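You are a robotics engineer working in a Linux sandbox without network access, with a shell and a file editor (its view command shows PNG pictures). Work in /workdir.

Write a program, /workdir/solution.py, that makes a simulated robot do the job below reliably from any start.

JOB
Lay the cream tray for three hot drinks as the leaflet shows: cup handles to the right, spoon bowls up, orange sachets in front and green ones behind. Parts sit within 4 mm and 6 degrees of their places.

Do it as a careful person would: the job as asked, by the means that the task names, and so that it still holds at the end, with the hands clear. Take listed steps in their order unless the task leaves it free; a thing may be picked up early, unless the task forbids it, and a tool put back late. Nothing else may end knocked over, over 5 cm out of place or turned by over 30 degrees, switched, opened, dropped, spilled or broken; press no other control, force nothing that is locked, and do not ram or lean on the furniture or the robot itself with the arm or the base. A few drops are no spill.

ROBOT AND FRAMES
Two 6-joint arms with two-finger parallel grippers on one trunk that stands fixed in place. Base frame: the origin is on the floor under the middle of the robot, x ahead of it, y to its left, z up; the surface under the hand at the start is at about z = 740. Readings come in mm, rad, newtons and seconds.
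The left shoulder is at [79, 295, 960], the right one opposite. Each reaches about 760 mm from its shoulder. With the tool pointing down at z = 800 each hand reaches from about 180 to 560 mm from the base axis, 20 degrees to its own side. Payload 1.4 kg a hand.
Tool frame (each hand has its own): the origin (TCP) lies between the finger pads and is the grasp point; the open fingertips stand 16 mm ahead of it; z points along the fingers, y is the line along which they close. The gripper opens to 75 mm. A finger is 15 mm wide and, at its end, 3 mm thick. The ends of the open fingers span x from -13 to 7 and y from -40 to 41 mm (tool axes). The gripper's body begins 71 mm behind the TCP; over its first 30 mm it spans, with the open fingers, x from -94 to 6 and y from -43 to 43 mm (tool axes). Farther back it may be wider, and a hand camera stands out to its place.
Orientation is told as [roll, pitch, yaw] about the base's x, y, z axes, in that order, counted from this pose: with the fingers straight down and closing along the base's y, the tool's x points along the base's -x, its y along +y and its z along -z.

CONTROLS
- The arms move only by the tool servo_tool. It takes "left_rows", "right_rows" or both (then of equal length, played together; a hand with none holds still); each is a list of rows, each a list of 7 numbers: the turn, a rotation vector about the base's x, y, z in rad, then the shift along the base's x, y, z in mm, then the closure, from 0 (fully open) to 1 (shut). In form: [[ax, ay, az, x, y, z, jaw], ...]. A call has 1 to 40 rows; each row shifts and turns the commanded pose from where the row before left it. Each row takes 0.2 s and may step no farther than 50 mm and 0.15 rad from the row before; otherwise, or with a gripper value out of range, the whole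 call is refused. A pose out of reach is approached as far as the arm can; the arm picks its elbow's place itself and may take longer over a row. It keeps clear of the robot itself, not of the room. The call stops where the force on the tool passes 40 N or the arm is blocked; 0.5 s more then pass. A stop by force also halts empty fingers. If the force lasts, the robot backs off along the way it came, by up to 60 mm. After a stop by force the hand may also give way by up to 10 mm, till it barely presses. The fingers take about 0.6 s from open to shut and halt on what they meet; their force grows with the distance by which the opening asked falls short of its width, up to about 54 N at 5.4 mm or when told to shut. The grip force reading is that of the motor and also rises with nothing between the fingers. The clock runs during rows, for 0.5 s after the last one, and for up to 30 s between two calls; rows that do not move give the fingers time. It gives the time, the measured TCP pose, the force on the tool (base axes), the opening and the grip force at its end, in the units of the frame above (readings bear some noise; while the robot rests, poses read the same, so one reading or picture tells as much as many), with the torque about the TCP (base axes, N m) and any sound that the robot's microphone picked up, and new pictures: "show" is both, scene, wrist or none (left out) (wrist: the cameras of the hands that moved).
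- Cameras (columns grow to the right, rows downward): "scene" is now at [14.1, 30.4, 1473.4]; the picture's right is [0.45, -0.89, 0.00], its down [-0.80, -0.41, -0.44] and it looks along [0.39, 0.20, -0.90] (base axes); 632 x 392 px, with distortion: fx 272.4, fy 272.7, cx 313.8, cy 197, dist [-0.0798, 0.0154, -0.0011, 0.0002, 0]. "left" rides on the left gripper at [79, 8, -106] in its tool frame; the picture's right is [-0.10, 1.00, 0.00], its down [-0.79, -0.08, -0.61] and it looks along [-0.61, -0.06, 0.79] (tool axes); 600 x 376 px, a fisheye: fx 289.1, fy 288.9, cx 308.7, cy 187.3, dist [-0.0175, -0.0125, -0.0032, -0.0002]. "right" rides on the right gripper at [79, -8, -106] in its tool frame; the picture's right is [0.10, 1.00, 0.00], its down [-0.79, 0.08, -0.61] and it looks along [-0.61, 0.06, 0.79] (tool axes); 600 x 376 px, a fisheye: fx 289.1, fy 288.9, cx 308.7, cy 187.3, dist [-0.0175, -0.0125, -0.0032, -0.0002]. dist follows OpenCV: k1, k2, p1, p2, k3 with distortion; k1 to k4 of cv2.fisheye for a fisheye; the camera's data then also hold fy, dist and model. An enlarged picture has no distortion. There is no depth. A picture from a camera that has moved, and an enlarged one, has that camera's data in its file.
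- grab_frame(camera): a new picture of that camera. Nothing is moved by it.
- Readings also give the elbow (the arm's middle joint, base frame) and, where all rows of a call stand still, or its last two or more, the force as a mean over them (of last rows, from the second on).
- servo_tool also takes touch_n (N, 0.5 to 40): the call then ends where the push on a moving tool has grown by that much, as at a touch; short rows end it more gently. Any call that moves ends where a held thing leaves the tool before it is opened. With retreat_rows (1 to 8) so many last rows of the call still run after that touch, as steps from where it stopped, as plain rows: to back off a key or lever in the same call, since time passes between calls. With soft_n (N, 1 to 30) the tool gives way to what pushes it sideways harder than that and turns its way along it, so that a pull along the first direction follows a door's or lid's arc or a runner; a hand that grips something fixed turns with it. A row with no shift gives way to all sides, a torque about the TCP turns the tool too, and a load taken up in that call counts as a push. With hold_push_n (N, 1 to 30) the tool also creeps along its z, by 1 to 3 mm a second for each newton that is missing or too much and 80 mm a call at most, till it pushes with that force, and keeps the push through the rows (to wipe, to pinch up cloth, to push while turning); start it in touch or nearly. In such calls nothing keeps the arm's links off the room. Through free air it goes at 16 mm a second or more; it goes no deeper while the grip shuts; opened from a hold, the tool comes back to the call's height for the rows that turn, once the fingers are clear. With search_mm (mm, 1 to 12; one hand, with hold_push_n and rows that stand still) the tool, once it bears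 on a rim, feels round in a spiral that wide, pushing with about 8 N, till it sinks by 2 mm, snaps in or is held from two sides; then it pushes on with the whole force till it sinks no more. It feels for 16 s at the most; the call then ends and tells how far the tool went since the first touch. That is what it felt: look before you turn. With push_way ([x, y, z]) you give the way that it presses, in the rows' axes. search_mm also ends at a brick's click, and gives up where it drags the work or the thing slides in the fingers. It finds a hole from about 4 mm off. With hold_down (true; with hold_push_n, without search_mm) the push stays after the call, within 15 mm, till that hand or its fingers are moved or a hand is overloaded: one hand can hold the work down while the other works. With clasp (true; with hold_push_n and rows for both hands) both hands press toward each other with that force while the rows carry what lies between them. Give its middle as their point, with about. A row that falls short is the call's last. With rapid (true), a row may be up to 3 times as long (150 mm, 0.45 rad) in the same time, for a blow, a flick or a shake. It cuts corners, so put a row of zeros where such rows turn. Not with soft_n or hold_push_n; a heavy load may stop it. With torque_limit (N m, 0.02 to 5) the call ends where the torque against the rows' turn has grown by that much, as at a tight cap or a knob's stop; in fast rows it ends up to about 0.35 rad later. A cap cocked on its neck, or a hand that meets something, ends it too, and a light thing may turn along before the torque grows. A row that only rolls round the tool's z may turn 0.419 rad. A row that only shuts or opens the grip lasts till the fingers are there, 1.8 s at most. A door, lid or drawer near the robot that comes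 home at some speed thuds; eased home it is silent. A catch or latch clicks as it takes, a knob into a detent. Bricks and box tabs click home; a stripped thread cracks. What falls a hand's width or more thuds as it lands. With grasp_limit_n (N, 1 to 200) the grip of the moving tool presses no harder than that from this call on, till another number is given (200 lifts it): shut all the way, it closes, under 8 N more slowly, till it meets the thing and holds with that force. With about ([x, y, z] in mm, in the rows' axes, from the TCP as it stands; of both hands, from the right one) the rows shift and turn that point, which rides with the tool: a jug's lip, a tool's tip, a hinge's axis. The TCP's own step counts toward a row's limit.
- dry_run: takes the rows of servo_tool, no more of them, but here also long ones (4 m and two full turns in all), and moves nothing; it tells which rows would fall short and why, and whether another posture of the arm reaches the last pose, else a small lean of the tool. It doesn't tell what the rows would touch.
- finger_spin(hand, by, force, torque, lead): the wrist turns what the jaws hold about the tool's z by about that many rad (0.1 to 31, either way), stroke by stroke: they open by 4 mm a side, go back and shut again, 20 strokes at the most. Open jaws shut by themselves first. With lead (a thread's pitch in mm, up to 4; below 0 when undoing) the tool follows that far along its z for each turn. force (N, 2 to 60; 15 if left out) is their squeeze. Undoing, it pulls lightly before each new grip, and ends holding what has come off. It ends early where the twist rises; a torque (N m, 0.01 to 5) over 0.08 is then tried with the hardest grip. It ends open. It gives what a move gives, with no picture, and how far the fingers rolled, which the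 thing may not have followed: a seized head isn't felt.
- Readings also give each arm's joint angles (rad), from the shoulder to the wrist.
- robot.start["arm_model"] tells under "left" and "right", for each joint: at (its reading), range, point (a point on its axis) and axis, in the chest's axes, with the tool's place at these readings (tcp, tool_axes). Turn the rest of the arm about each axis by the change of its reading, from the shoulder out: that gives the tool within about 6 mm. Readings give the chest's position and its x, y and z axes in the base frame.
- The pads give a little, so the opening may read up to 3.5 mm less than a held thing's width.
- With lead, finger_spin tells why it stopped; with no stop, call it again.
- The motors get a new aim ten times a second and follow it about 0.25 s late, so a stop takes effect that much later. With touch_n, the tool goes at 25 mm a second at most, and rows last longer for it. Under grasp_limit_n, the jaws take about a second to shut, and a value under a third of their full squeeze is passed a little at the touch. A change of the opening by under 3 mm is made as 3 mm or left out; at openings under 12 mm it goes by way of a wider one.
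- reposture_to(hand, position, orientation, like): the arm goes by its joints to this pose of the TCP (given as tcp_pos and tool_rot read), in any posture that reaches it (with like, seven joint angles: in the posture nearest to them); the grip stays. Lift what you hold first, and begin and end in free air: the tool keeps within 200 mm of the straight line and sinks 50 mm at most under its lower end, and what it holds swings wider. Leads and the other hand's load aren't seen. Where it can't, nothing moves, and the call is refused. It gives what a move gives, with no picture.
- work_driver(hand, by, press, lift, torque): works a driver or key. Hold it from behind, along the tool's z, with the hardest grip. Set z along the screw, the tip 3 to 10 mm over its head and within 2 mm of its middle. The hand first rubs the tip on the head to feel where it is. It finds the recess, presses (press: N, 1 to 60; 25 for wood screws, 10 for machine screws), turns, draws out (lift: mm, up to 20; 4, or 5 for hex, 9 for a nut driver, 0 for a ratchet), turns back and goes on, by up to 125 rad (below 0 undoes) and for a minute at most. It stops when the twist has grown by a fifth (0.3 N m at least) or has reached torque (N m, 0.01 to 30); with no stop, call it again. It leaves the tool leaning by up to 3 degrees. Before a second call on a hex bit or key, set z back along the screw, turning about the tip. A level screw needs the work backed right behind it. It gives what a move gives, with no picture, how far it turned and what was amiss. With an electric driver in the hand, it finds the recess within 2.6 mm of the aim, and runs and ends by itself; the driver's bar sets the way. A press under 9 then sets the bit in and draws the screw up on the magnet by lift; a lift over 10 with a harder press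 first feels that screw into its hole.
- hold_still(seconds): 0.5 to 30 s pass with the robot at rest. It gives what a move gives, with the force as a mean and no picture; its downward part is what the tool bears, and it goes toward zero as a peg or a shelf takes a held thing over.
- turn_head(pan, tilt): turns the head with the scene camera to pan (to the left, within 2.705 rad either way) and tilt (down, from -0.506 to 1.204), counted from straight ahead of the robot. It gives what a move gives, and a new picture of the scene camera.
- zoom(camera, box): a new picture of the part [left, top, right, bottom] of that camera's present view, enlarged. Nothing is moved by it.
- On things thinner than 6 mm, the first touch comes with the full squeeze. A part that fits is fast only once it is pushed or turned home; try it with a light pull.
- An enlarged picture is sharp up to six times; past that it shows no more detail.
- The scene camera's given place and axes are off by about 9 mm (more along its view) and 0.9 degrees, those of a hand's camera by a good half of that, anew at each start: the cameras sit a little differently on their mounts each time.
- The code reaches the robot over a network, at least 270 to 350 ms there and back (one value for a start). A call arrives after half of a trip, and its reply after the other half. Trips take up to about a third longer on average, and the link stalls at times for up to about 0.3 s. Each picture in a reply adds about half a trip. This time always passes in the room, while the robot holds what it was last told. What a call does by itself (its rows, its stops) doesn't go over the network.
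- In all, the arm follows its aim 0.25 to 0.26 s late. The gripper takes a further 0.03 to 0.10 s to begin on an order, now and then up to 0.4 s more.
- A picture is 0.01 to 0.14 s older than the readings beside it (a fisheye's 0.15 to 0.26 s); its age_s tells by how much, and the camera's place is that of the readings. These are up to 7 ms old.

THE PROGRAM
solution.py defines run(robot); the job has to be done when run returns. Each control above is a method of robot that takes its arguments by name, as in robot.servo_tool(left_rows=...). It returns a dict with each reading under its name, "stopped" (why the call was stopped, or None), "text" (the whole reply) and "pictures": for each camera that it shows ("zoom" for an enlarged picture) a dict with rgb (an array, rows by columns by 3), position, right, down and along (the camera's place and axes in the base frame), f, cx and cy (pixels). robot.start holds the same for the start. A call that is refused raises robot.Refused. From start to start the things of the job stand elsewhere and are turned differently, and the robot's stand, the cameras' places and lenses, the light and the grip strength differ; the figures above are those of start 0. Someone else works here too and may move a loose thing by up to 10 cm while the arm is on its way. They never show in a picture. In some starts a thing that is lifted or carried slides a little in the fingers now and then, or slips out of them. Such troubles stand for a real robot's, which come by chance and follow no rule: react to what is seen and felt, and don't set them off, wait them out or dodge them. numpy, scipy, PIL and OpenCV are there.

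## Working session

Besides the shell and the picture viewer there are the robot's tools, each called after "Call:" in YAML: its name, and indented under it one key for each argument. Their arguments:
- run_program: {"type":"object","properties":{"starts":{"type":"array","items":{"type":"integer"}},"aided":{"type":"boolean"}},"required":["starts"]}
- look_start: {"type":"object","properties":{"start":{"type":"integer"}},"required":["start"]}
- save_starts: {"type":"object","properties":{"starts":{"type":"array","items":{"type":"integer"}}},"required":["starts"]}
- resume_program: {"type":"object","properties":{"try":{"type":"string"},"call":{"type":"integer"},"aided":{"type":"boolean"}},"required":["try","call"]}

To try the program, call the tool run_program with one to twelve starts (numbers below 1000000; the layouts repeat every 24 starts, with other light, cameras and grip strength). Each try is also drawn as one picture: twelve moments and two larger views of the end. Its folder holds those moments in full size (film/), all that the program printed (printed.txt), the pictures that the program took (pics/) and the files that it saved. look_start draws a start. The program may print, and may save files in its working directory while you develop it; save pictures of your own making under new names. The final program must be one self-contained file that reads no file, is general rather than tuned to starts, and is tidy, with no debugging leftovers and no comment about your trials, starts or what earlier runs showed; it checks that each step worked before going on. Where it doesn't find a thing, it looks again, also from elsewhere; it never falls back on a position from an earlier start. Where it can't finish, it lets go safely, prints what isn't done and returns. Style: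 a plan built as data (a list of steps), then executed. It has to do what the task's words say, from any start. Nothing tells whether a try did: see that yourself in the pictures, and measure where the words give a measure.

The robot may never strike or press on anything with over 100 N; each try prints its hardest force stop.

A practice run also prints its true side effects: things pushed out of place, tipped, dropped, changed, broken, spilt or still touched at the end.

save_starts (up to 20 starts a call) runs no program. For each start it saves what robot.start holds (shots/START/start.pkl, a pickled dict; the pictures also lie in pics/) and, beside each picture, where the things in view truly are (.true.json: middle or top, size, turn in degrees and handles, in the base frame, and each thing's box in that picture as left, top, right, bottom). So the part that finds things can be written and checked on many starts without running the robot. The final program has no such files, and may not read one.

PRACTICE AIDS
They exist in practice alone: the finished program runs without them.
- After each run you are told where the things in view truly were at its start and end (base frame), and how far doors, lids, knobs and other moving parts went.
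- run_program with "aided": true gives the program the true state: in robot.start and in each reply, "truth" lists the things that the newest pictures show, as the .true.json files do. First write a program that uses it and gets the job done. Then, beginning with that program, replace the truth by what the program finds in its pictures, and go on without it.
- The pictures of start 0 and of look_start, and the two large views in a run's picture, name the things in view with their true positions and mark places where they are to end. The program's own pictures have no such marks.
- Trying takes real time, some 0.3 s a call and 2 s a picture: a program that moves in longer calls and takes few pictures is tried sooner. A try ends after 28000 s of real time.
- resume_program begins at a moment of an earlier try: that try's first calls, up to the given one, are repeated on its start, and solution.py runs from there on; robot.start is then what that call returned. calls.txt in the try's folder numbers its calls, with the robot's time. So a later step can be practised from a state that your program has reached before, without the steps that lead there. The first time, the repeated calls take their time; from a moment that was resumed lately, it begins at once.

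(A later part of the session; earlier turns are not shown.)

Call:
run_program:
  starts: [240,241,242,243,244,245,246,247,248,249,250,251]

```text
start 240: the program ran to its end; ended at 2547 s after 1322 calls; force stops 0; side effects: none; picture: runs/047_start240/film.png
truly, at the start (base frame, mm): cream guest tray middle [420.0, 270.0, 768.0], turned -90.0 degrees; red saucer middle [387.0, 739.0, 757.0], turned -95.0 degrees; red cup middle [366.0, 5.0, 775.0], turned 60.0 degrees; green saucer middle [498.0, 553.0, 759.0], turned 105.0 degrees; green cup middle [266.0, -118.0, 775.0], turned -15.0 degrees; blue saucer middle [265.0, 555.0, 759.0], turned -90.0 degrees; blue cup middle [267.0, 0.0, 775.0], turned 10.0 degrees; small mesh holder middle [594.0, 785.0, 776.0], turned 174.0 degrees; little spoon middle [444.0, -162.0, 814.0], turned -90.0 degrees; little spoon middle [486.0, -162.0, 814.0], turned -90.0 degrees; little spoon middle [528.0, -162.0, 814.0], turned -90.0 degrees; green sachet middle [498.0, -77.0, 794.0], turned -90.0 degrees; green sachet middle [471.0, -7.0, 794.0], turned -90.0 degrees; purple sachet middle [525.0, -7.0, 794.0], turned -90.0 degrees; purple sachet middle [471.0, -77.0, 794.0], turned -90.0 degrees; orange sachet middle [525.0, -77.0, 794.0], turned -90.0 degrees
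truly, at the end (base frame, mm): cream guest tray middle [420.0, 270.0, 768.0], turned -90.0 degrees; red saucer middle [358.0, 398.0, 763.0], turned 159.0 degrees; red cup middle [356.0, 386.0, 784.0], turned -90.0 degrees; green saucer middle [359.0, 270.0, 763.0], turned 16.0 degrees; green cup middle [359.0, 258.0, 784.0], turned -91.0 degrees; blue saucer middle [358.0, 142.0, 763.0], turned -152.0 degrees; blue cup middle [359.0, 132.0, 784.0], turned -90.0 degrees; small mesh holder middle [493.0, 418.0, 789.0], turned 151.0 degrees; little spoon middle [512.0, 418.0, 818.0], turned -90.0 degrees; little spoon middle [483.0, 401.0, 818.0], turned 150.0 degrees; little spoon middle [483.0, 435.0, 818.0], turned 30.0 degrees; green sachet middle [519.0, 325.0, 795.0], turned -90.0 degrees; green sachet middle [519.0, 257.0, 795.0], turned -90.0 degrees; purple sachet middle [492.0, 326.0, 795.0], turned -90.0 degrees; purple sachet middle [491.0, 257.0, 795.0], turned -90.0 degrees; orange sachet middle [464.0, 326.0, 795.0], turned -90.0 degrees

start 241: the program ran to its end; ended at 3585 s after 1841 calls; force stops 0; side effects: none; picture: runs/047_start241/film.png
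truly, at the start (base frame, mm): cream guest tray middle [466.0, 186.0, 768.0], turned -90.0 degrees; red saucer middle [413.0, 623.0, 759.0], turned 99.0 degrees; red cup middle [412.0, -79.0, 775.0], turned 60.0 degrees; green saucer middle [531.0, 476.0, 759.0], turned -90.0 degrees; green cup middle [313.0, -202.0, 775.0], turned -15.0 degrees; blue saucer middle [277.0, 480.0, 759.0], turned -3.0 degrees; blue cup middle [313.0, -84.0, 775.0], turned 10.0 degrees; small mesh holder middle [703.0, 494.0, 776.0], turned 71.0 degrees; little spoon middle [490.0, -246.0, 814.0], turned -90.0 degrees; little spoon middle [532.0, -246.0, 814.0], turned -90.0 degrees; little spoon middle [574.0, -246.0, 814.0], turned -90.0 degrees; green sachet middle [544.0, -161.0, 794.0], turned -90.0 degrees; green sachet middle [517.0, -91.0, 794.0], turned -90.0 degrees; purple sachet middle [571.0, -91.0, 794.0], turned -90.0 degrees; purple sachet middle [517.0, -161.0, 794.0], turned -90.0 degrees; orange sachet middle [571.0, -161.0, 794.0], turned -90.0 degrees
truly, at the end (base frame, mm): cream guest tray middle [466.0, 186.0, 768.0], turned -90.0 degrees; red saucer middle [404.0, 314.0, 763.0], turned 70.0 degrees; red cup middle [404.0, 301.0, 784.0], turned -90.0 degrees; green saucer middle [404.0, 185.0, 763.0], turned -135.0 degrees; green cup middle [405.0, 175.0, 784.0], turned -91.0 degrees; blue saucer middle [404.0, 58.0, 763.0], turned -18.0 degrees; blue cup middle [404.0, 47.0, 784.0], turned -90.0 degrees; small mesh holder middle [538.0, 333.0, 789.0], turned 29.0 degrees; little spoon middle [558.0, 332.0, 818.0], turned -89.0 degrees; little spoon middle [527.0, 317.0, 818.0], turned 149.0 degrees; little spoon middle [529.0, 350.0, 818.0], turned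 30.0 degrees; green sachet middle [565.0, 241.0, 795.0], turned -90.0 degrees; green sachet middle [566.0, 172.0, 795.0], turned -90.0 degrees; purple sachet middle [538.0, 241.0, 795.0], turned -90.0 degrees; purple sachet middle [538.0, 170.0, 795.0], turned -90.0 degrees; orange sachet middle [511.0, 241.0, 795.0], turned -90.0 degrees

start 242: the program ran to its end; ended at 2674 s after 1385 calls; force stops 0; side effects: none; picture: runs/047_start242/film.png
truly, at the start (base frame, mm): cream guest tray middle [420.0, 220.0, 768.0], turned -90.0 degrees; red saucer middle [360.0, 615.0, 759.0], turned -90.0 degrees; red cup middle [366.0, -45.0, 775.0], turned 60.0 degrees; green saucer middle [551.0, 527.0, 759.0], turned -91.0 degrees; green cup middle [279.0, -177.0, 775.0], turned -128.0 degrees; blue saucer middle [265.0, 505.0, 759.0], turned -90.0 degrees; blue cup middle [267.0, -50.0, 775.0], turned 10.0 degrees; small mesh holder middle [494.0, 659.0, 785.0], turned 171.0 degrees; little spoon middle [444.0, -212.0, 814.0], turned -90.0 degrees; little spoon middle [486.0, -212.0, 814.0], turned -90.0 degrees; little spoon middle [528.0, -212.0, 814.0], turned -90.0 degrees; green sachet middle [498.0, -127.0, 794.0], turned -90.0 degrees; green sachet middle [471.0, -57.0, 794.0], turned -90.0 degrees; purple sachet middle [525.0, -57.0, 794.0], turned -90.0 degrees; purple sachet middle [471.0, -127.0, 794.0], turned -90.0 degrees; orange sachet middle [525.0, -127.0, 794.0], turned -90.0 degrees
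truly, at the end (base frame, mm): cream guest tray middle [420.0, 220.0, 768.0], turned -90.0 degrees; red saucer middle [358.0, 348.0, 763.0], turned -179.0 degrees; red cup middle [359.0, 334.0, 784.0], turned -90.0 degrees; green saucer middle [358.0, 219.0, 764.0], turned -151.0 degrees; green cup middle [356.0, 207.0, 784.0], turned -91.0 degrees; blue saucer middle [358.0, 92.0, 763.0], turned -118.0 degrees; blue cup middle [359.0, 82.0, 784.0], turned -87.0 degrees; small mesh holder middle [492.0, 368.0, 789.0], turned 150.0 degrees; little spoon middle [512.0, 367.0, 818.0], turned -90.0 degrees; little spoon middle [482.0, 350.0, 818.0], turned 151.0 degrees; little spoon middle [483.0, 385.0, 818.0], turned 31.0 degrees; green sachet middle [520.0, 278.0, 795.0], turned -90.0 degrees; green sachet middle [519.0, 206.0, 795.0], turned -90.0 degrees; purple sachet middle [492.0, 277.0, 795.0], turned -90.0 degrees; purple sachet middle [492.0, 206.0, 795.0], turned -90.0 degrees; orange sachet middle [465.0, 277.0, 795.0], turned -90.0 degrees

start 243: the program ran to its end; ended at 3117 s after 1574 calls; force stops 0; side effects: none; picture: runs/047_start243/film.png
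truly, at the start (base frame, mm): cream guest tray middle [420.0, 220.0, 768.0], turned -90.0 degrees; red saucer middle [351.0, 688.0, 757.0], turned -168.0 degrees; red cup middle [366.0, -45.0, 775.0], turned 60.0 degrees; green saucer middle [485.0, 510.0, 759.0], turned -90.0 degrees; green cup middle [267.0, -168.0, 775.0], turned -15.0 degrees; blue saucer middle [246.0, 532.0, 759.0], turned -64.0 degrees; blue cup middle [267.0, -50.0, 775.0], turned 10.0 degrees; small mesh holder middle [691.0, 535.0, 776.0], turned 108.0 degrees; little spoon middle [444.0, -212.0, 814.0], turned -90.0 degrees; little spoon middle [486.0, -212.0, 814.0], turned -90.0 degrees; little spoon middle [528.0, -212.0, 814.0], turned -90.0 degrees; green sachet middle [498.0, -127.0, 794.0], turned -90.0 degrees; green sachet middle [471.0, -57.0, 794.0], turned -90.0 degrees; purple sachet middle [525.0, -57.0, 794.0], turned -90.0 degrees; purple sachet middle [471.0, -127.0, 794.0], turned -90.0 degrees; orange sachet middle [525.0, -127.0, 794.0], turned -90.0 degrees
truly, at the end (base frame, mm): cream guest tray middle [420.0, 220.0, 768.0], turned -90.0 degrees; red saucer middle [358.0, 348.0, 763.0], turned 58.0 degrees; red cup middle [358.0, 335.0, 784.0], turned -89.0 degrees; green saucer middle [358.0, 220.0, 763.0], turned -164.0 degrees; green cup middle [359.0, 209.0, 784.0], turned -91.0 degrees; blue saucer middle [358.0, 92.0, 763.0], turned -109.0 degrees; blue cup middle [357.0, 79.0, 784.0], turned -88.0 degrees; small mesh holder middle [492.0, 368.0, 789.0], turned 149.0 degrees; little spoon middle [512.0, 368.0, 818.0], turned -90.0 degrees; little spoon middle [481.0, 351.0, 818.0], turned 151.0 degrees; little spoon middle [482.0, 385.0, 818.0],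 turned 29.0 degrees; green sachet middle [519.0, 275.0, 795.0], turned -90.0 degrees; green sachet middle [519.0, 206.0, 795.0], turned -90.0 degrees; purple sachet middle [492.0, 275.0, 795.0], turned -90.0 degrees; purple sachet middle [492.0, 205.0, 795.0], turned -90.0 degrees; orange sachet middle [465.0, 276.0, 795.0], turned -90.0 degrees

start 244: the program ran to its end; ended at 2821 s after 1445 calls; force stops 0; side effects: none; picture: runs/047_start244/film.png
truly, at the start (base frame, mm): cream guest tray middle [470.0, 170.0, 768.0], turned -90.0 degrees; red saucer middle [479.0, 497.0, 759.0], turned 33.0 degrees; red cup middle [416.0, -95.0, 775.0], turned 60.0 degrees; green saucer middle [650.0, 670.0, 750.0], turned -131.0 degrees; green cup middle [341.0, -207.0, 775.0], turned 0.0 degrees; blue saucer middle [300.0, 469.0, 759.0], turned -69.0 degrees; blue cup middle [317.0, -100.0, 775.0], turned 10.0 degrees; small mesh holder middle [712.0, 491.0, 776.0], turned -28.0 degrees; little spoon middle [494.0, -262.0, 814.0], turned -90.0 degrees; little spoon middle [536.0, -262.0, 814.0], turned -90.0 degrees; little spoon middle [578.0, -262.0, 814.0], turned -90.0 degrees; green sachet middle [548.0, -177.0, 794.0], turned -90.0 degrees; green sachet middle [521.0, -107.0, 794.0], turned -90.0 degrees; purple sachet middle [575.0, -107.0, 794.0], turned -90.0 degrees; purple sachet middle [521.0, -177.0, 794.0], turned -90.0 degrees; orange sachet middle [575.0, -177.0, 794.0], turned -90.0 degrees
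truly, at the end (base frame, mm): cream guest tray middle [470.0, 170.0, 768.0], turned -90.0 degrees; red saucer middle [408.0, 298.0, 763.0], turned 19.0 degrees; red cup middle [408.0, 285.0, 784.0], turned -90.0 degrees; green saucer middle [408.0, 170.0, 763.0], turned 170.0 degrees; green cup middle [409.0, 158.0, 784.0], turned -88.0 degrees; blue saucer middle [408.0, 42.0, 763.0], turned -82.0 degrees; blue cup middle [409.0, 31.0, 784.0], turned -90.0 degrees; small mesh holder middle [541.0, 318.0, 789.0], turned -92.0 degrees; little spoon middle [560.0, 317.0, 818.0], turned -92.0 degrees; little spoon middle [532.0, 303.0, 818.0], turned 148.0 degrees; little spoon middle [532.0, 335.0, 818.0], turned 29.0 degrees; green sachet middle [570.0, 226.0, 795.0], turned -90.0 degrees; green sachet middle [570.0, 156.0, 795.0], turned -90.0 degrees; purple sachet middle [543.0, 226.0, 795.0], turned -90.0 degrees; purple sachet middle [542.0, 156.0, 795.0], turned -90.0 degrees; orange sachet middle [516.0, 226.0, 795.0], turned -90.0 degrees

start 245: the program ran to its end; ended at 2633 s after 1409 calls; force stops 0; side effects: none; picture: runs/047_start245/film.png
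truly, at the start (base frame, mm): cream guest tray middle [416.0, 235.0, 768.0], turned -91.0 degrees; red saucer middle [367.0, 676.0, 759.0], turned -120.0 degrees; red cup middle [359.0, -29.0, 775.0], turned 59.0 degrees; green saucer middle [584.0, 574.0, 755.0], turned -20.0 degrees; green cup middle [258.0, -151.0, 775.0], turned -16.0 degrees; blue saucer middle [265.0, 522.0, 759.0], turned -91.0 degrees; blue cup middle [260.0, -33.0, 775.0], turned 9.0 degrees; small mesh holder middle [528.0, 743.0, 776.0], turned 164.0 degrees; little spoon middle [435.0, -197.0, 814.0], turned -91.0 degrees; little spoon middle [477.0, -198.0, 814.0], turned -91.0 degrees; little spoon middle [519.0, -198.0, 814.0], turned -91.0 degrees; green sachet middle [490.0, -113.0, 794.0], turned -91.0 degrees; green sachet middle [464.0, -42.0, 794.0], turned -91.0 degrees; purple sachet middle [518.0, -43.0, 794.0], turned -91.0 degrees; purple sachet middle [463.0, -112.0, 794.0], turned -91.0 degrees; orange sachet middle [517.0, -113.0, 794.0], turned -91.0 degrees
truly, at the end (base frame, mm): cream guest tray middle [417.0, 235.0, 768.0], turned -91.0 degrees; red saucer middle [356.0, 363.0, 763.0], turned 150.0 degrees; red cup middle [356.0, 351.0, 784.0], turned -91.0 degrees; green saucer middle [355.0, 235.0, 763.0], turned -95.0 degrees; green cup middle [355.0, 223.0, 784.0], turned -89.0 degrees; blue saucer middle [353.0, 107.0, 763.0], turned -136.0 degrees; blue cup middle [352.0, 95.0, 784.0], turned -93.0 degrees; small mesh holder middle [491.0, 383.0, 789.0], turned 147.0 degrees; little spoon middle [510.0, 380.0, 818.0], turned -93.0 degrees; little spoon middle [480.0, 365.0, 818.0], turned 149.0 degrees; little spoon middle [482.0, 400.0, 818.0],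 turned 29.0 degrees; green sachet middle [517.0, 291.0, 795.0], turned -90.0 degrees; green sachet middle [515.0, 220.0, 795.0], turned -91.0 degrees; purple sachet middle [489.0, 289.0, 795.0], turned -91.0 degrees; purple sachet middle [488.0, 220.0, 795.0], turned -91.0 degrees; orange sachet middle [462.0, 291.0, 795.0], turned -91.0 degrees

start 246: the program ran to its end; ended at 2717 s after 1487 calls; force stops 0; side effects: none; picture: runs/047_start246/film.png
truly, at the start (base frame, mm): cream guest tray middle [420.0, 170.0, 768.0], turned -90.0 degrees; red saucer middle [246.0, 668.0, 752.0], turned 2.0 degrees; red cup middle [366.0, -95.0, 775.0], turned 60.0 degrees; green saucer middle [485.0, 460.0, 759.0], turned -90.0 degrees; green cup middle [266.0, -218.0, 775.0], turned -15.0 degrees; blue saucer middle [265.0, 455.0, 759.0], turned -90.0 degrees; blue cup middle [267.0, -100.0, 775.0], turned 10.0 degrees; small mesh holder middle [654.0, 545.0, 776.0], turned -131.0 degrees; little spoon middle [443.0, -262.0, 814.0], turned -90.0 degrees; little spoon middle [485.0, -262.0, 814.0], turned -90.0 degrees; little spoon middle [527.0, -262.0, 814.0], turned -90.0 degrees; green sachet middle [498.0, -177.0, 794.0], turned -90.0 degrees; green sachet middle [471.0, -107.0, 794.0], turned -90.0 degrees; purple sachet middle [525.0, -107.0, 794.0], turned -90.0 degrees; purple sachet middle [471.0, -177.0, 794.0], turned -90.0 degrees; orange sachet middle [525.0, -177.0, 794.0], turned -90.0 degrees
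truly, at the end (base frame, mm): cream guest tray middle [420.0, 170.0, 768.0], turned -90.0 degrees; red saucer middle [358.0, 298.0, 763.0], turned -104.0 degrees; red cup middle [358.0, 285.0, 784.0], turned -91.0 degrees; green saucer middle [358.0, 170.0, 763.0], turned -164.0 degrees; green cup middle [357.0, 158.0, 784.0], turned -90.0 degrees; blue saucer middle [358.0, 42.0, 763.0], turned -116.0 degrees; blue cup middle [358.0, 31.0, 784.0], turned -90.0 degrees; small mesh holder middle [492.0, 319.0, 789.0], turned -89.0 degrees; little spoon middle [513.0, 320.0, 818.0], turned -89.0 degrees; little spoon middle [481.0, 302.0, 818.0], turned 148.0 degrees; little spoon middle [482.0, 337.0, 818.0], turned 30.0 degrees; green sachet middle [519.0, 225.0, 795.0], turned -90.0 degrees; green sachet middle [519.0, 156.0, 795.0], turned -90.0 degrees; purple sachet middle [492.0, 225.0, 795.0], turned -90.0 degrees; purple sachet middle [492.0, 156.0, 795.0], turned -90.0 degrees; orange sachet middle [465.0, 226.0, 795.0], turned -90.0 degrees

start 247: the program ran to its end; ended at 2493 s after 1331 calls; force stops 0; side effects: none; picture: runs/047_start247/film.png
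truly, at the start (base frame, mm): cream guest tray middle [416.0, 301.0, 768.0], turned -91.0 degrees; red saucer middle [378.0, 788.0, 755.0], turned -156.0 degrees; red cup middle [359.0, 37.0, 775.0], turned 59.0 degrees; green saucer middle [484.0, 590.0, 759.0], turned -91.0 degrees; green cup middle [259.0, -86.0, 775.0], turned -16.0 degrees; blue saucer middle [264.0, 587.0, 759.0], turned -91.0 degrees; blue cup middle [260.0, 32.0, 775.0], turned 9.0 degrees; small mesh holder middle [550.0, 744.0, 785.0], turned -39.0 degrees; little spoon middle [435.0, -131.0, 814.0], turned -91.0 degrees; little spoon middle [477.0, -132.0, 814.0], turned -91.0 degrees; little spoon middle [519.0, -132.0, 814.0], turned -91.0 degrees; green sachet middle [491.0, -47.0, 794.0], turned -91.0 degrees; green sachet middle [464.0, 24.0, 794.0], turned -91.0 degrees; purple sachet middle [518.0, 23.0, 794.0], turned -91.0 degrees; purple sachet middle [464.0, -46.0, 794.0], turned -91.0 degrees; orange sachet middle [518.0, -47.0, 794.0], turned -91.0 degrees
truly, at the end (base frame, mm): cream guest tray middle [416.0, 301.0, 768.0], turned -91.0 degrees; red saucer middle [356.0, 429.0, 763.0], turned 85.0 degrees; red cup middle [354.0, 416.0, 784.0], turned -91.0 degrees; green saucer middle [354.0, 301.0, 763.0], turned 178.0 degrees; green cup middle [355.0, 290.0, 784.0], turned -94.0 degrees; blue saucer middle [353.0, 173.0, 763.0], turned -136.0 degrees; blue cup middle [354.0, 163.0, 784.0], turned -90.0 degrees; small mesh holder middle [489.0, 448.0, 789.0], turned -90.0 degrees; little spoon middle [509.0, 449.0, 818.0], turned -87.0 degrees; little spoon middle [480.0, 431.0, 818.0], turned 148.0 degrees; little spoon middle [479.0, 465.0, 818.0], turned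 31.0 degrees; green sachet middle [516.0, 355.0, 795.0], turned -90.0 degrees; green sachet middle [515.0, 286.0, 795.0], turned -91.0 degrees; purple sachet middle [488.0, 286.0, 795.0], turned -91.0 degrees; purple sachet middle [488.0, 356.0, 795.0], turned -91.0 degrees; orange sachet middle [461.0, 356.0, 795.0], turned -90.0 degrees

start 248: the program ran to its end; ended at 2728 s after 1437 calls; force stops 0; side effects: none; picture: runs/047_start248/film.png
truly, at the start (base frame, mm): cream guest tray middle [412.0, 152.0, 768.0], turned -90.0 degrees; red saucer middle [366.0, 695.0, 750.0], turned -51.0 degrees; red cup middle [359.0, -113.0, 775.0], turned 60.0 degrees; green saucer middle [453.0, 488.0, 759.0], turned 173.0 degrees; green cup middle [284.0, -245.0, 775.0], turned 50.0 degrees; blue saucer middle [257.0, 437.0, 759.0], turned -90.0 degrees; blue cup middle [260.0, -118.0, 775.0], turned 10.0 degrees; small mesh holder middle [651.0, 488.0, 776.0], turned 13.0 degrees; little spoon middle [437.0, -280.0, 814.0], turned -90.0 degrees; little spoon middle [479.0, -280.0, 814.0], turned -90.0 degrees; little spoon middle [521.0, -280.0, 814.0], turned -90.0 degrees; green sachet middle [491.0, -195.0, 794.0], turned -90.0 degrees; green sachet middle [464.0, -125.0, 794.0], turned -90.0 degrees; purple sachet middle [518.0, -125.0, 794.0], turned -90.0 degrees; purple sachet middle [464.0, -195.0, 794.0], turned -90.0 degrees; orange sachet middle [518.0, -195.0, 794.0], turned -90.0 degrees
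truly, at the end (base frame, mm): cream guest tray middle [412.0, 152.0, 768.0], turned -90.0 degrees; red saucer middle [350.0, 280.0, 763.0], turned -138.0 degrees; red cup middle [351.0, 267.0, 784.0], turned -91.0 degrees; green saucer middle [350.0, 151.0, 764.0], turned 98.0 degrees; green cup middle [349.0, 140.0, 784.0], turned -90.0 degrees; blue saucer middle [351.0, 24.0, 763.0], turned -118.0 degrees; blue cup middle [351.0, 12.0, 784.0], turned -91.0 degrees; small mesh holder middle [483.0, 301.0, 789.0], turned 31.0 degrees; little spoon middle [503.0, 301.0, 818.0], turned -88.0 degrees; little spoon middle [474.0, 319.0, 818.0], turned 32.0 degrees; little spoon middle [475.0, 283.0, 818.0], turned 151.0 degrees; green sachet middle [512.0, 209.0, 795.0], turned -90.0 degrees; green sachet middle [511.0, 137.0, 795.0], turned -90.0 degrees; purple sachet middle [484.0, 138.0, 795.0], turned -90.0 degrees; purple sachet middle [484.0, 209.0, 795.0], turned -90.0 degrees; orange sachet middle [458.0, 208.0, 795.0], turned -90.0 degrees

start 249: the program ran to its end; ended at 2698 s after 1448 calls; force stops 0; side effects: none; picture: runs/047_start249/film.png
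truly, at the start (base frame, mm): cream guest tray middle [420.0, 220.0, 768.0], turned -90.0 degrees; red saucer middle [367.0, 684.0, 758.0], turned -104.0 degrees; red cup middle [366.0, -45.0, 775.0], turned 60.0 degrees; green saucer middle [485.0, 510.0, 759.0], turned -90.0 degrees; green cup middle [266.0, -168.0, 775.0], turned -15.0 degrees; blue saucer middle [265.0, 505.0, 759.0], turned -90.0 degrees; blue cup middle [267.0, -50.0, 775.0], turned 10.0 degrees; small mesh holder middle [607.0, 671.0, 776.0], turned 114.0 degrees; little spoon middle [443.0, -212.0, 814.0], turned -90.0 degrees; little spoon middle [485.0, -212.0, 814.0], turned -90.0 degrees; little spoon middle [527.0, -212.0, 814.0], turned -90.0 degrees; green sachet middle [498.0, -127.0, 794.0], turned -90.0 degrees; green sachet middle [471.0, -57.0, 794.0], turned -90.0 degrees; purple sachet middle [525.0, -57.0, 794.0], turned -90.0 degrees; purple sachet middle [471.0, -127.0, 794.0], turned -90.0 degrees; orange sachet middle [525.0, -127.0, 794.0], turned -90.0 degrees
truly, at the end (base frame, mm): cream guest tray middle [420.0, 220.0, 768.0], turned -90.0 degrees; red saucer middle [359.0, 348.0, 764.0], turned 124.0 degrees; red cup middle [358.0, 336.0, 784.0], turned -89.0 degrees; green saucer middle [358.0, 220.0, 763.0], turned -165.0 degrees; green cup middle [359.0, 209.0, 784.0], turned -90.0 degrees; blue saucer middle [358.0, 92.0, 763.0], turned -118.0 degrees; blue cup middle [359.0, 82.0, 784.0], turned -88.0 degrees; small mesh holder middle [492.0, 369.0, 789.0], turned 29.0 degrees; little spoon middle [512.0, 369.0, 818.0], turned -93.0 degrees; little spoon middle [482.0, 351.0, 818.0], turned 151.0 degrees; little spoon middle [483.0, 386.0, 818.0],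 turned 29.0 degrees; green sachet middle [520.0, 277.0, 795.0], turned -90.0 degrees; green sachet middle [519.0, 205.0, 795.0], turned -90.0 degrees; purple sachet middle [492.0, 275.0, 795.0], turned -90.0 degrees; purple sachet middle [492.0, 206.0, 795.0], turned -90.0 degrees; orange sachet middle [465.0, 276.0, 795.0], turned -90.0 degrees

start 250: the program ran to its end; ended at 3747 s after 1915 calls; force stops 0; side effects: none; picture: runs/047_start250/film.png
truly, at the start (base frame, mm): cream guest tray middle [470.0, 170.0, 768.0], turned -90.0 degrees; red saucer middle [428.0, 638.0, 757.0], turned 84.0 degrees; red cup middle [416.0, -95.0, 775.0], turned 60.0 degrees; green saucer middle [535.0, 460.0, 759.0], turned -90.0 degrees; green cup middle [316.0, -218.0, 775.0], turned -15.0 degrees; blue saucer middle [315.0, 455.0, 759.0], turned -90.0 degrees; blue cup middle [317.0, -100.0, 775.0], turned 10.0 degrees; small mesh holder middle [721.0, 485.0, 776.0], turned -98.0 degrees; little spoon middle [493.0, -262.0, 814.0], turned -90.0 degrees; little spoon middle [535.0, -262.0, 814.0], turned -90.0 degrees; little spoon middle [577.0, -262.0, 814.0], turned -90.0 degrees; green sachet middle [548.0, -177.0, 794.0], turned -90.0 degrees; green sachet middle [521.0, -107.0, 794.0], turned -90.0 degrees; purple sachet middle [575.0, -107.0, 794.0], turned -90.0 degrees; purple sachet middle [521.0, -177.0, 794.0], turned -90.0 degrees; orange sachet middle [575.0, -177.0, 794.0], turned -90.0 degrees
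truly, at the end (base frame, mm): cream guest tray middle [470.0, 170.0, 768.0], turned -90.0 degrees; red saucer middle [408.0, 298.0, 763.0], turned -6.0 degrees; red cup middle [408.0, 285.0, 784.0], turned -93.0 degrees; green saucer middle [408.0, 170.0, 763.0], turned -165.0 degrees; green cup middle [409.0, 159.0, 784.0], turned -90.0 degrees; blue saucer middle [408.0, 42.0, 763.0], turned -104.0 degrees; blue cup middle [409.0, 30.0, 784.0], turned -91.0 degrees; small mesh holder middle [542.0, 318.0, 789.0], turned -90.0 degrees; little spoon middle [560.0, 318.0, 818.0], turned -90.0 degrees; little spoon middle [533.0, 300.0, 818.0], turned 149.0 degrees; little spoon middle [532.0, 336.0, 818.0], turned 33.0 degrees; green sachet middle [569.0, 226.0, 795.0], turned -90.0 degrees; green sachet middle [569.0, 155.0, 795.0], turned -90.0 degrees; purple sachet middle [542.0, 157.0, 795.0], turned -90.0 degrees; purple sachet middle [542.0, 227.0, 795.0], turned -90.0 degrees; orange sachet middle [515.0, 226.0, 795.0], turned -90.0 degrees

start 251: the program ran to its end; ended at 2633 s after 1400 calls; force stops 0; side effects: none; picture: runs/047_start251/film.png
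truly, at the start (base frame, mm): cream guest tray middle [420.0, 170.0, 768.0], turned -90.0 degrees; red saucer middle [360.0, 565.0, 759.0], turned -90.0 degrees; red cup middle [366.0, -95.0, 775.0], turned 60.0 degrees; green saucer middle [676.0, 500.0, 750.0], turned 74.0 degrees; green cup middle [253.0, -238.0, 775.0], turned -28.0 degrees; blue saucer middle [265.0, 455.0, 759.0], turned -90.0 degrees; blue cup middle [267.0, -100.0, 775.0], turned 10.0 degrees; small mesh holder middle [485.0, 722.0, 776.0], turned -66.0 degrees; little spoon middle [443.0, -262.0, 814.0], turned -90.0 degrees; little spoon middle [485.0, -262.0, 814.0], turned -90.0 degrees; little spoon middle [527.0, -262.0, 814.0], turned -90.0 degrees; green sachet middle [498.0, -177.0, 794.0], turned -90.0 degrees; green sachet middle [471.0, -107.0, 794.0], turned -90.0 degrees; purple sachet middle [525.0, -107.0, 794.0], turned -90.0 degrees; purple sachet middle [471.0, -177.0, 794.0], turned -90.0 degrees; orange sachet middle [525.0, -177.0, 794.0], turned -90.0 degrees
truly, at the end (base frame, mm): cream guest tray middle [420.0, 170.0, 768.0], turned -90.0 degrees; red saucer middle [358.0, 297.0, 763.0], turned -151.0 degrees; red cup middle [359.0, 286.0, 784.0], turned -93.0 degrees; green saucer middle [358.0, 170.0, 763.0], turned 16.0 degrees; green cup middle [358.0, 160.0, 784.0], turned -90.0 degrees; blue saucer middle [358.0, 42.0, 763.0], turned -119.0 degrees; blue cup middle [359.0, 30.0, 784.0], turned -91.0 degrees; small mesh holder middle [493.0, 318.0, 789.0], turned -90.0 degrees; little spoon middle [512.0, 318.0, 818.0], turned -89.0 degrees; little spoon middle [482.0, 301.0, 818.0], turned 147.0 degrees; little spoon middle [482.0, 334.0, 818.0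], turned 30.0 degrees; green sachet middle [519.0, 226.0, 795.0], turned -90.0 degrees; green sachet middle [520.0, 156.0, 795.0], turned -90.0 degrees; purple sachet middle [492.0, 226.0, 795.0], turned -90.0 degrees; purple sachet middle [492.0, 156.0, 795.0], turned -90.0 degrees; orange sachet middle [466.0, 158.0, 795.0], turned -90.0 degrees
```

```bash
cd /workdir; ls runs/047_start240; wc -c runs/047_start*/printed.txt; cat runs/047_start*/printed.txt | head; cat dev/chk.py; cat dev/ends.py; grep -l "truly" -r runs/047_start240 --include=*.txt --include=*.json | head
```

```text
calls.txt
film
film.png
pics
printed.txt
solution.py
0 runs/047_start240/printed.txt
0 runs/047_start241/printed.txt
0 runs/047_start242/printed.txt
0 runs/047_start243/printed.txt
0 runs/047_start244/printed.txt
0 runs/047_start245/printed.txt
0 runs/047_start246/printed.txt
0 runs/047_start247/printed.txt
0 runs/047_start248/printed.txt
0 runs/047_start249/printed.txt
0 runs/047_start250/printed.txt
0 runs/047_start251/printed.txt
0 total
import re,sys,numpy as np
# reads "truly, at the end" lines on stdin
for line in sys.stdin:
    it=re.findall(r'([a-z ]+?) middle \[([^\]]*)\], turned (-?[\d.]+)',line.split('mm):')[-1])
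    if not it: continue
    it=[(n.strip(),np.array(p.split(','),float),float(y)) for n,p,y in it]
    tr=[i for i in it if 'tray' in i[0]][0];a=np.radians(tr[2]+90);R=np.array([[np.cos(a),np.sin(a)],[-np.sin(a),np.cos(a)]])
    out=[];w=lambda d,p:(d+p/2)%p-p/2
    for n,p,y in it:
        if 'tray' in n: continue
        xy=R@(p[:2]-tr[1][:2]);y-=tr[2]+90;c=n.split()[0]
        Y={'red':128,'green':0,'blue':-128}.get(c)
        if 'saucer' in n: T=[((-61.7,Y),None,0,763.4)]
        elif 'cup' in n: T=[((-61.7,Y-12),-90,360,784)]
        elif 'holder' in n: T=[((72.3,148.7),-90,120,789)]
        elif 'spoon' in n: T=[((91.3,148.7),-90,360,818),((62.8,132.2),150,360,818),((62.8,165.2),30,360,818)]
        elif 'sachet' in n: T=[((72.3+{'green':27,'purple':0,'orange':-27}[c],21+s),-90,360,795) for s in(35,-35)]
        else: out.append((0,0,n+str(xy)));continue
        t=min(T,key=lambda t:np.hypot(*(xy-t[0])))
        out.append((np.hypot(np.hypot(*(xy-t[0])),p[2]-t[3]),abs(w(y-t[1],t[2])) if t[2] else 0,n))
    d=max(out);r=max(out,key=lambda o:o[1]);print(len(out),'worst %.1f mm %s; %.0f deg %s'%(d[0],d[2],r[1],r[2]),'OK' if d[0]<=4 and r[1]<=6 else 'BAD')
import sys,glob,json,cv2,numpy as np
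exec(open('/workdir/dev/lib.py').read())
ims=[]
for d in sorted(g for a in sys.argv[1:] for g in glob.glob(f'/workdir/runs/{a}_start*')):
    # the last head picture that shows the whole tray
    fs=sorted(glob.glob(d+'/film/*.png'));im=cv2.imread(fs[-1]);ims.append((d[-3:],im))
out=[]
for n,im in ims:
    hsv=cv2.cvtColor(im,cv2.COLOR_BGR2HSV);m=(hsv[...,0]>100)&(hsv[...,0]<125)&(hsv[...,1]>150)&(hsv[...,2]>30)
    k,l,st,c=cv2.connectedComponentsWithStats(cv2.dilate(m.astype(np.uint8),np.ones((5,5))));x,y=c[1+st[1:,4].argmax()].astype(int)
    s=im.shape[1]/640;cr=im[max(0,int(y-125*s)):int(y+40*s),max(0,int(x-135*s)):int(x+65*s)]
    cr=cv2.resize((255*(cr/255)**.7).astype(np.uint8),(400,330),interpolation=cv2.INTER_CUBIC);cv2.putText(cr,n,(4,18),0,.6,(0,255,0),2);out.append(cr)
grid(out,4)
```

```bash
cd /workdir; cat > dev/r047.txt <<'EOF'
cream guest tray middle [420.0, 270.0, 768.0], turned -90.0 degrees; red saucer middle [358.0, 398.0, 763.0], turned 159.0 degrees; red cup middle [356.0, 386.0, 784.0], turned -90.0 degrees; green saucer middle [359.0, 270.0, 763.0], turned 16.0 degrees; green cup middle [359.0, 258.0, 784.0], turned -91.0 degrees; blue saucer middle [358.0, 142.0, 763.0], turned -152.0 degrees; blue cup middle [359.0, 132.0, 784.0], turned -90.0 degrees; small mesh holder middle [493.0, 418.0, 789.0], turned 151.0 degrees; little spoon middle [512.0, 418.0, 818.0], turned -90.0 degrees; little spoon middle [483.0, 401.0, 818.0], turned 150.0 degrees; little spoon middle [483.0, 435.0, 818.0], turned 30.0 degrees; green sachet middle [519.0, 325.0, 795.0], turned -90.0 degrees; green sachet middle [519.0, 257.0, 795.0], turned -90.0 degrees; purple sachet middle [492.0, 326.0, 795.0], turned -90.0 degrees; purple sachet middle [491.0, 257.0, 795.0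], turned -90.0 degrees; orange sachet middle [464.0, 326.0, 795.0], turned -90.0 degrees
cream guest tray middle [466.0, 186.0, 768.0], turned -90.0 degrees; red saucer middle [404.0, 314.0, 763.0], turned 70.0 degrees; red cup middle [404.0, 301.0, 784.0], turned -90.0 degrees; green saucer middle [404.0, 185.0, 763.0], turned -135.0 degrees; green cup middle [405.0, 175.0, 784.0], turned -91.0 degrees; blue saucer middle [404.0, 58.0, 763.0], turned -18.0 degrees; blue cup middle [404.0, 47.0, 784.0], turned -90.0 degrees; small mesh holder middle [538.0, 333.0, 789.0], turned 29.0 degrees; little spoon middle [558.0, 332.0, 818.0], turned -89.0 degrees; little spoon middle [527.0, 317.0, 818.0], turned 149.0 degrees; little spoon middle [529.0, 350.0, 818.0], turned 30.0 degrees; green sachet middle [565.0, 241.0, 795.0], turned -90.0 degrees; green sachet middle [566.0, 172.0, 795.0], turned -90.0 degrees; purple sachet middle [538.0, 241.0, 795.0], turned -90.0 degrees; purple sachet middle [538.0, 170.0, 795.0], turned -90.0 degrees; orange sachet middle [511.0, 241.0, 795.0], turned -90.0 degrees
cream guest tray middle [420.0, 220.0, 768.0], turned -90.0 degrees; red saucer middle [358.0, 348.0, 763.0], turned -179.0 degrees; red cup middle [359.0, 334.0, 784.0], turned -90.0 degrees; green saucer middle [358.0, 219.0, 764.0], turned -151.0 degrees; green cup middle [356.0, 207.0, 784.0], turned -91.0 degrees; blue saucer middle [358.0, 92.0, 763.0], turned -118.0 degrees; blue cup middle [359.0, 82.0, 784.0], turned -87.0 degrees; small mesh holder middle [492.0, 368.0, 789.0], turned 150.0 degrees; little spoon middle [512.0, 367.0, 818.0], turned -90.0 degrees; little spoon middle [482.0, 350.0, 818.0], turned 151.0 degrees; little spoon middle [483.0, 385.0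, 818.0], turned 31.0 degrees; green sachet middle [520.0, 278.0, 795.0], turned -90.0 degrees; green sachet middle [519.0, 206.0, 795.0], turned -90.0 degrees; purple sachet middle [492.0, 277.0, 795.0], turned -90.0 degrees; purple sachet middle [492.0, 206.0, 795.0], turned -90.0 degrees; orange sachet middle [465.0, 277.0, 795.0], turned -90.0 degrees
cream guest tray middle [420.0, 220.0, 768.0], turned -90.0 degrees; red saucer middle [358.0, 348.0, 763.0], turned 58.0 degrees; red cup middle [358.0, 335.0, 784.0], turned -89.0 degrees; green saucer middle [358.0, 220.0, 763.0], turned -164.0 degrees; green cup middle [359.0, 209.0, 784.0], turned -91.0 degrees; blue saucer middle [358.0, 92.0, 763.0], turned -109.0 degrees; blue cup middle [357.0, 79.0, 784.0], turned -88.0 degrees; small mesh holder middle [492.0, 368.0, 789.0], turned 149.0 degrees; little spoon middle [512.0, 368.0, 818.0], turned -90.0 degrees; little spoon middle [481.0, 351.0, 818.0], turned 151.0 degrees; little spoon middle [482.0, 385.0, 818.0], turned 29.0 degrees; green sachet middle [519.0, 275.0, 795.0], turned -90.0 degrees; green sachet middle [519.0, 206.0, 795.0], turned -90.0 degrees; purple sachet middle [492.0, 275.0, 795.0], turned -90.0 degrees; purple sachet middle [492.0, 205.0, 795.0], turned -90.0 degrees; orange sachet middle [465.0, 276.0, 795.0], turned -90.0 degrees
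cream guest tray middle [470.0, 170.0, 768.0], turned -90.0 degrees; red saucer middle [408.0, 298.0, 763.0], turned 19.0 degrees; red cup middle [408.0, 285.0, 784.0], turned -90.0 degrees; green saucer middle [408.0, 170.0, 763.0], turned 170.0 degrees; green cup middle [409.0, 158.0, 784.0], turned -88.0 degrees; blue saucer middle [408.0, 42.0, 763.0], turned -82.0 degrees; blue cup middle [409.0, 31.0, 784.0], turned -90.0 degrees; small mesh holder middle [541.0, 318.0, 789.0], turned -92.0 degrees; little spoon middle [560.0, 317.0, 818.0], turned -92.0 degrees; little spoon middle [532.0, 303.0, 818.0], turned 148.0 degrees; little spoon middle [532.0, 335.0, 818.0], turned 29.0 degrees; green sachet middle [570.0, 226.0, 795.0], turned -90.0 degrees; green sachet middle [570.0, 156.0, 795.0], turned -90.0 degrees; purple sachet middle [543.0, 226.0, 795.0], turned -90.0 degrees; purple sachet middle [542.0, 156.0, 795.0], turned -90.0 degrees; orange sachet middle [516.0, 226.0, 795.0], turned -90.0 degrees
cream guest tray middle [417.0, 235.0, 768.0], turned -91.0 degrees; red saucer middle [356.0, 363.0, 763.0], turned 150.0 degrees; red cup middle [356.0, 351.0, 784.0], turned -91.0 degrees; green saucer middle [355.0, 235.0, 763.0], turned -95.0 degrees; green cup middle [355.0, 223.0, 784.0], turned -89.0 degrees; blue saucer middle [353.0, 107.0, 763.0], turned -136.0 degrees; blue cup middle [352.0, 95.0, 784.0], turned -93.0 degrees; small mesh holder middle [491.0, 383.0, 789.0], turned 147.0 degrees; little spoon middle [510.0, 380.0, 818.0], turned -93.0 degrees; little spoon middle [480.0, 365.0, 818.0], turned 149.0 degrees; little spoon middle [482.0, 400.0, 818.0], turned 29.0 degrees; green sachet middle [517.0, 291.0, 795.0], turned -90.0 degrees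; green sachet middle [515.0, 220.0, 795.0], turned -91.0 degrees; purple sachet middle [489.0, 289.0, 795.0], turned -91.0 degrees; purple sachet middle [488.0, 220.0, 795.0], turned -91.0 degrees; orange sachet middle [462.0, 291.0, 795.0], turned -91.0 degrees
cream guest tray middle [420.0, 170.0, 768.0], turned -90.0 degrees; red saucer middle [358.0, 298.0, 763.0], turned -104.0 degrees; red cup middle [358.0, 285.0, 784.0], turned -91.0 degrees; green saucer middle [358.0, 170.0, 763.0], turned -164.0 degrees; green cup middle [357.0, 158.0, 784.0], turned -90.0 degrees; blue saucer middle [358.0, 42.0, 763.0], turned -116.0 degrees; blue cup middle [358.0, 31.0, 784.0], turned -90.0 degrees; small mesh holder middle [492.0, 319.0, 789.0], turned -89.0 degrees; little spoon middle [513.0, 320.0, 818.0], turned -89.0 degrees; little spoon middle [481.0, 302.0, 818.0], turned 148.0 degrees; little spoon middle [482.0, 337.0, 818.0], turned 30.0 degrees; green sachet middle [519.0, 225.0, 795.0], turned -90.0 degrees; green sachet middle [519.0, 156.0, 795.0], turned -90.0 degrees; purple sachet middle [492.0, 225.0, 795.0], turned -90.0 degrees; purple sachet middle [492.0, 156.0, 795.0], turned -90.0 degrees; orange sachet middle [465.0, 226.0, 795.0], turned -90.0 degrees
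cream guest tray middle [416.0, 301.0, 768.0], turned -91.0 degrees; red saucer middle [356.0, 429.0, 763.0], turned 85.0 degrees; red cup middle [354.0, 416.0, 784.0], turned -91.0 degrees; green saucer middle [354.0, 301.0, 763.0], turned 178.0 degrees; green cup middle [355.0, 290.0, 784.0], turned -94.0 degrees; blue saucer middle [353.0, 173.0, 763.0], turned -136.0 degrees; blue cup middle [354.0, 163.0, 784.0], turned -90.0 degrees; small mesh holder middle [489.0, 448.0, 789.0], turned -90.0 degrees; little spoon middle [509.0, 449.0, 818.0], turned -87.0 degrees; little spoon middle [480.0, 431.0, 818.0], turned 148.0 degrees; little spoon middle [479.0, 465.0, 818.0], turned 31.0 degrees; green sachet middle [516.0, 355.0, 795.0], turned -90.0 degrees; green sachet middle [515.0, 286.0, 795.0], turned -91.0 degrees; purple sachet middle [488.0, 286.0, 795.0], turned -91.0 degrees; purple sachet middle [488.0, 356.0, 795.0], turned -91.0 degrees; orange sachet middle [461.0, 356.0, 795.0], turned -90.0 degrees
cream guest tray middle [412.0, 152.0, 768.0], turned -90.0 degrees; red saucer middle [350.0, 280.0, 763.0], turned -138.0 degrees; red cup middle [351.0, 267.0, 784.0], turned -91.0 degrees; green saucer middle [350.0, 151.0, 764.0], turned 98.0 degrees; green cup middle [349.0, 140.0, 784.0], turned -90.0 degrees; blue saucer middle [351.0, 24.0, 763.0], turned -118.0 degrees; blue cup middle [351.0, 12.0, 784.0], turned -91.0 degrees; small mesh holder middle [483.0, 301.0, 789.0], turned 31.0 degrees; little spoon middle [503.0, 301.0, 818.0], turned -88.0 degrees; little spoon middle [474.0, 319.0, 818.0], turned 32.0 degrees; little spoon middle [475.0, 283.0, 818.0], turned 151.0 degrees; green sachet middle [512.0, 209.0, 795.0], turned -90.0 degrees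; green sachet middle [511.0, 137.0, 795.0], turned -90.0 degrees; purple sachet middle [484.0, 138.0, 795.0], turned -90.0 degrees; purple sachet middle [484.0, 209.0, 795.0], turned -90.0 degrees; orange sachet middle [458.0, 208.0, 795.0], turned -90.0 degrees
cream guest tray middle [420.0, 220.0, 768.0], turned -90.0 degrees; red saucer middle [359.0, 348.0, 764.0], turned 124.0 degrees; red cup middle [358.0, 336.0, 784.0], turned -89.0 degrees; green saucer middle [358.0, 220.0, 763.0], turned -165.0 degrees; green cup middle [359.0, 209.0, 784.0], turned -90.0 degrees; blue saucer middle [358.0, 92.0, 763.0], turned -118.0 degrees; blue cup middle [359.0, 82.0, 784.0], turned -88.0 degrees; small mesh holder middle [492.0, 369.0, 789.0], turned 29.0 degrees; little spoon middle [512.0, 369.0, 818.0], turned -93.0 degrees; little spoon middle [482.0, 351.0, 818.0], turned 151.0 degrees; little spoon middle [483.0, 386.0, 818.0], turned 29.0 degrees; green sachet middle [520.0, 277.0, 795.0], turned -90.0 degrees; green sachet middle [519.0, 205.0, 795.0], turned -90.0 degrees; purple sachet middle [492.0, 275.0, 795.0], turned -90.0 degrees; purple sachet middle [492.0, 206.0, 795.0], turned -90.0 degrees; orange sachet middle [465.0, 276.0, 795.0], turned -90.0 degrees
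cream guest tray middle [470.0, 170.0, 768.0], turned -90.0 degrees; red saucer middle [408.0, 298.0, 763.0], turned -6.0 degrees; red cup middle [408.0, 285.0, 784.0], turned -93.0 degrees; green saucer middle [408.0, 170.0, 763.0], turned -165.0 degrees; green cup middle [409.0, 159.0, 784.0], turned -90.0 degrees; blue saucer middle [408.0, 42.0, 763.0], turned -104.0 degrees; blue cup middle [409.0, 30.0, 784.0], turned -91.0 degrees; small mesh holder middle [542.0, 318.0, 789.0], turned -90.0 degrees; little spoon middle [560.0, 318.0, 818.0], turned -90.0 degrees; little spoon middle [533.0, 300.0, 818.0], turned 149.0 degrees; little spoon middle [532.0, 336.0, 818.0], turned 33.0 degrees; green sachet middle [569.0, 226.0, 795.0], turned -90.0 degrees; green sachet middle [569.0, 155.0, 795.0], turned -90.0 degrees; purple sachet middle [542.0, 157.0, 795.0], turned -90.0 degrees; purple sachet middle [542.0, 227.0, 795.0], turned -90.0 degrees; orange sachet middle [515.0, 226.0, 795.0], turned -90.0 degrees
cream guest tray middle [420.0, 170.0, 768.0], turned -90.0 degrees; red saucer middle [358.0, 297.0, 763.0], turned -151.0 degrees; red cup middle [359.0, 286.0, 784.0], turned -93.0 degrees; green saucer middle [358.0, 170.0, 763.0], turned 16.0 degrees; green cup middle [358.0, 160.0, 784.0], turned -90.0 degrees; blue saucer middle [358.0, 42.0, 763.0], turned -119.0 degrees; blue cup middle [359.0, 30.0, 784.0], turned -91.0 degrees; small mesh holder middle [493.0, 318.0, 789.0], turned -90.0 degrees; little spoon middle [512.0, 318.0, 818.0], turned -89.0 degrees; little spoon middle [482.0, 301.0, 818.0], turned 147.0 degrees; little spoon middle [482.0, 334.0, 818.0], turned 30.0 degrees; green sachet middle [519.0, 226.0, 795.0], turned -90.0 degrees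; green sachet middle [520.0, 156.0, 795.0], turned -90.0 degrees; purple sachet middle [492.0, 226.0, 795.0], turned -90.0 degrees; purple sachet middle [492.0, 156.0, 795.0], turned -90.0 degrees; orange sachet middle [466.0, 158.0, 795.0], turned -90.0 degrees
EOF
python3 dev/chk.py < dev/r047.txt; python3 dev/ends.py 047; sed -n 1,6p runs/047_start241/calls.txt | cut -c1-260; tail -3 runs/047_start241/calls.txt | cut -c1-260
```

```text
15 worst 2.3 mm red cup; 1 deg green cup OK
15 worst 2.8 mm little spoon; 1 deg green cup OK
15 worst 2.5 mm green cup; 3 deg blue cup OK
15 worst 2.2 mm little spoon; 2 deg blue cup OK
15 worst 2.1 mm little spoon; 2 deg green cup OK
15 worst 2.4 mm little spoon; 2 deg green cup OK
15 worst 2.1 mm little spoon; 2 deg little spoon OK
15 worst 3.1 mm red cup; 4 deg little spoon OK
15 worst 2.0 mm little spoon; 2 deg little spoon OK
15 worst 2.1 mm blue cup; 3 deg little spoon OK
15 worst 2.2 mm little spoon; 3 deg red cup OK
15 worst 2.1 mm orange sachet; 3 deg red cup OK
1 5.7 s servo_tool
2 9.8 s servo_tool
3 11.4 s turn_head
4 11.9 s zoom
5 12.5 s zoom
6 17.6 s zoom
1839 3582.3 s zoom
1840 3583.3 s zoom
1841 3584.2 s zoom
```

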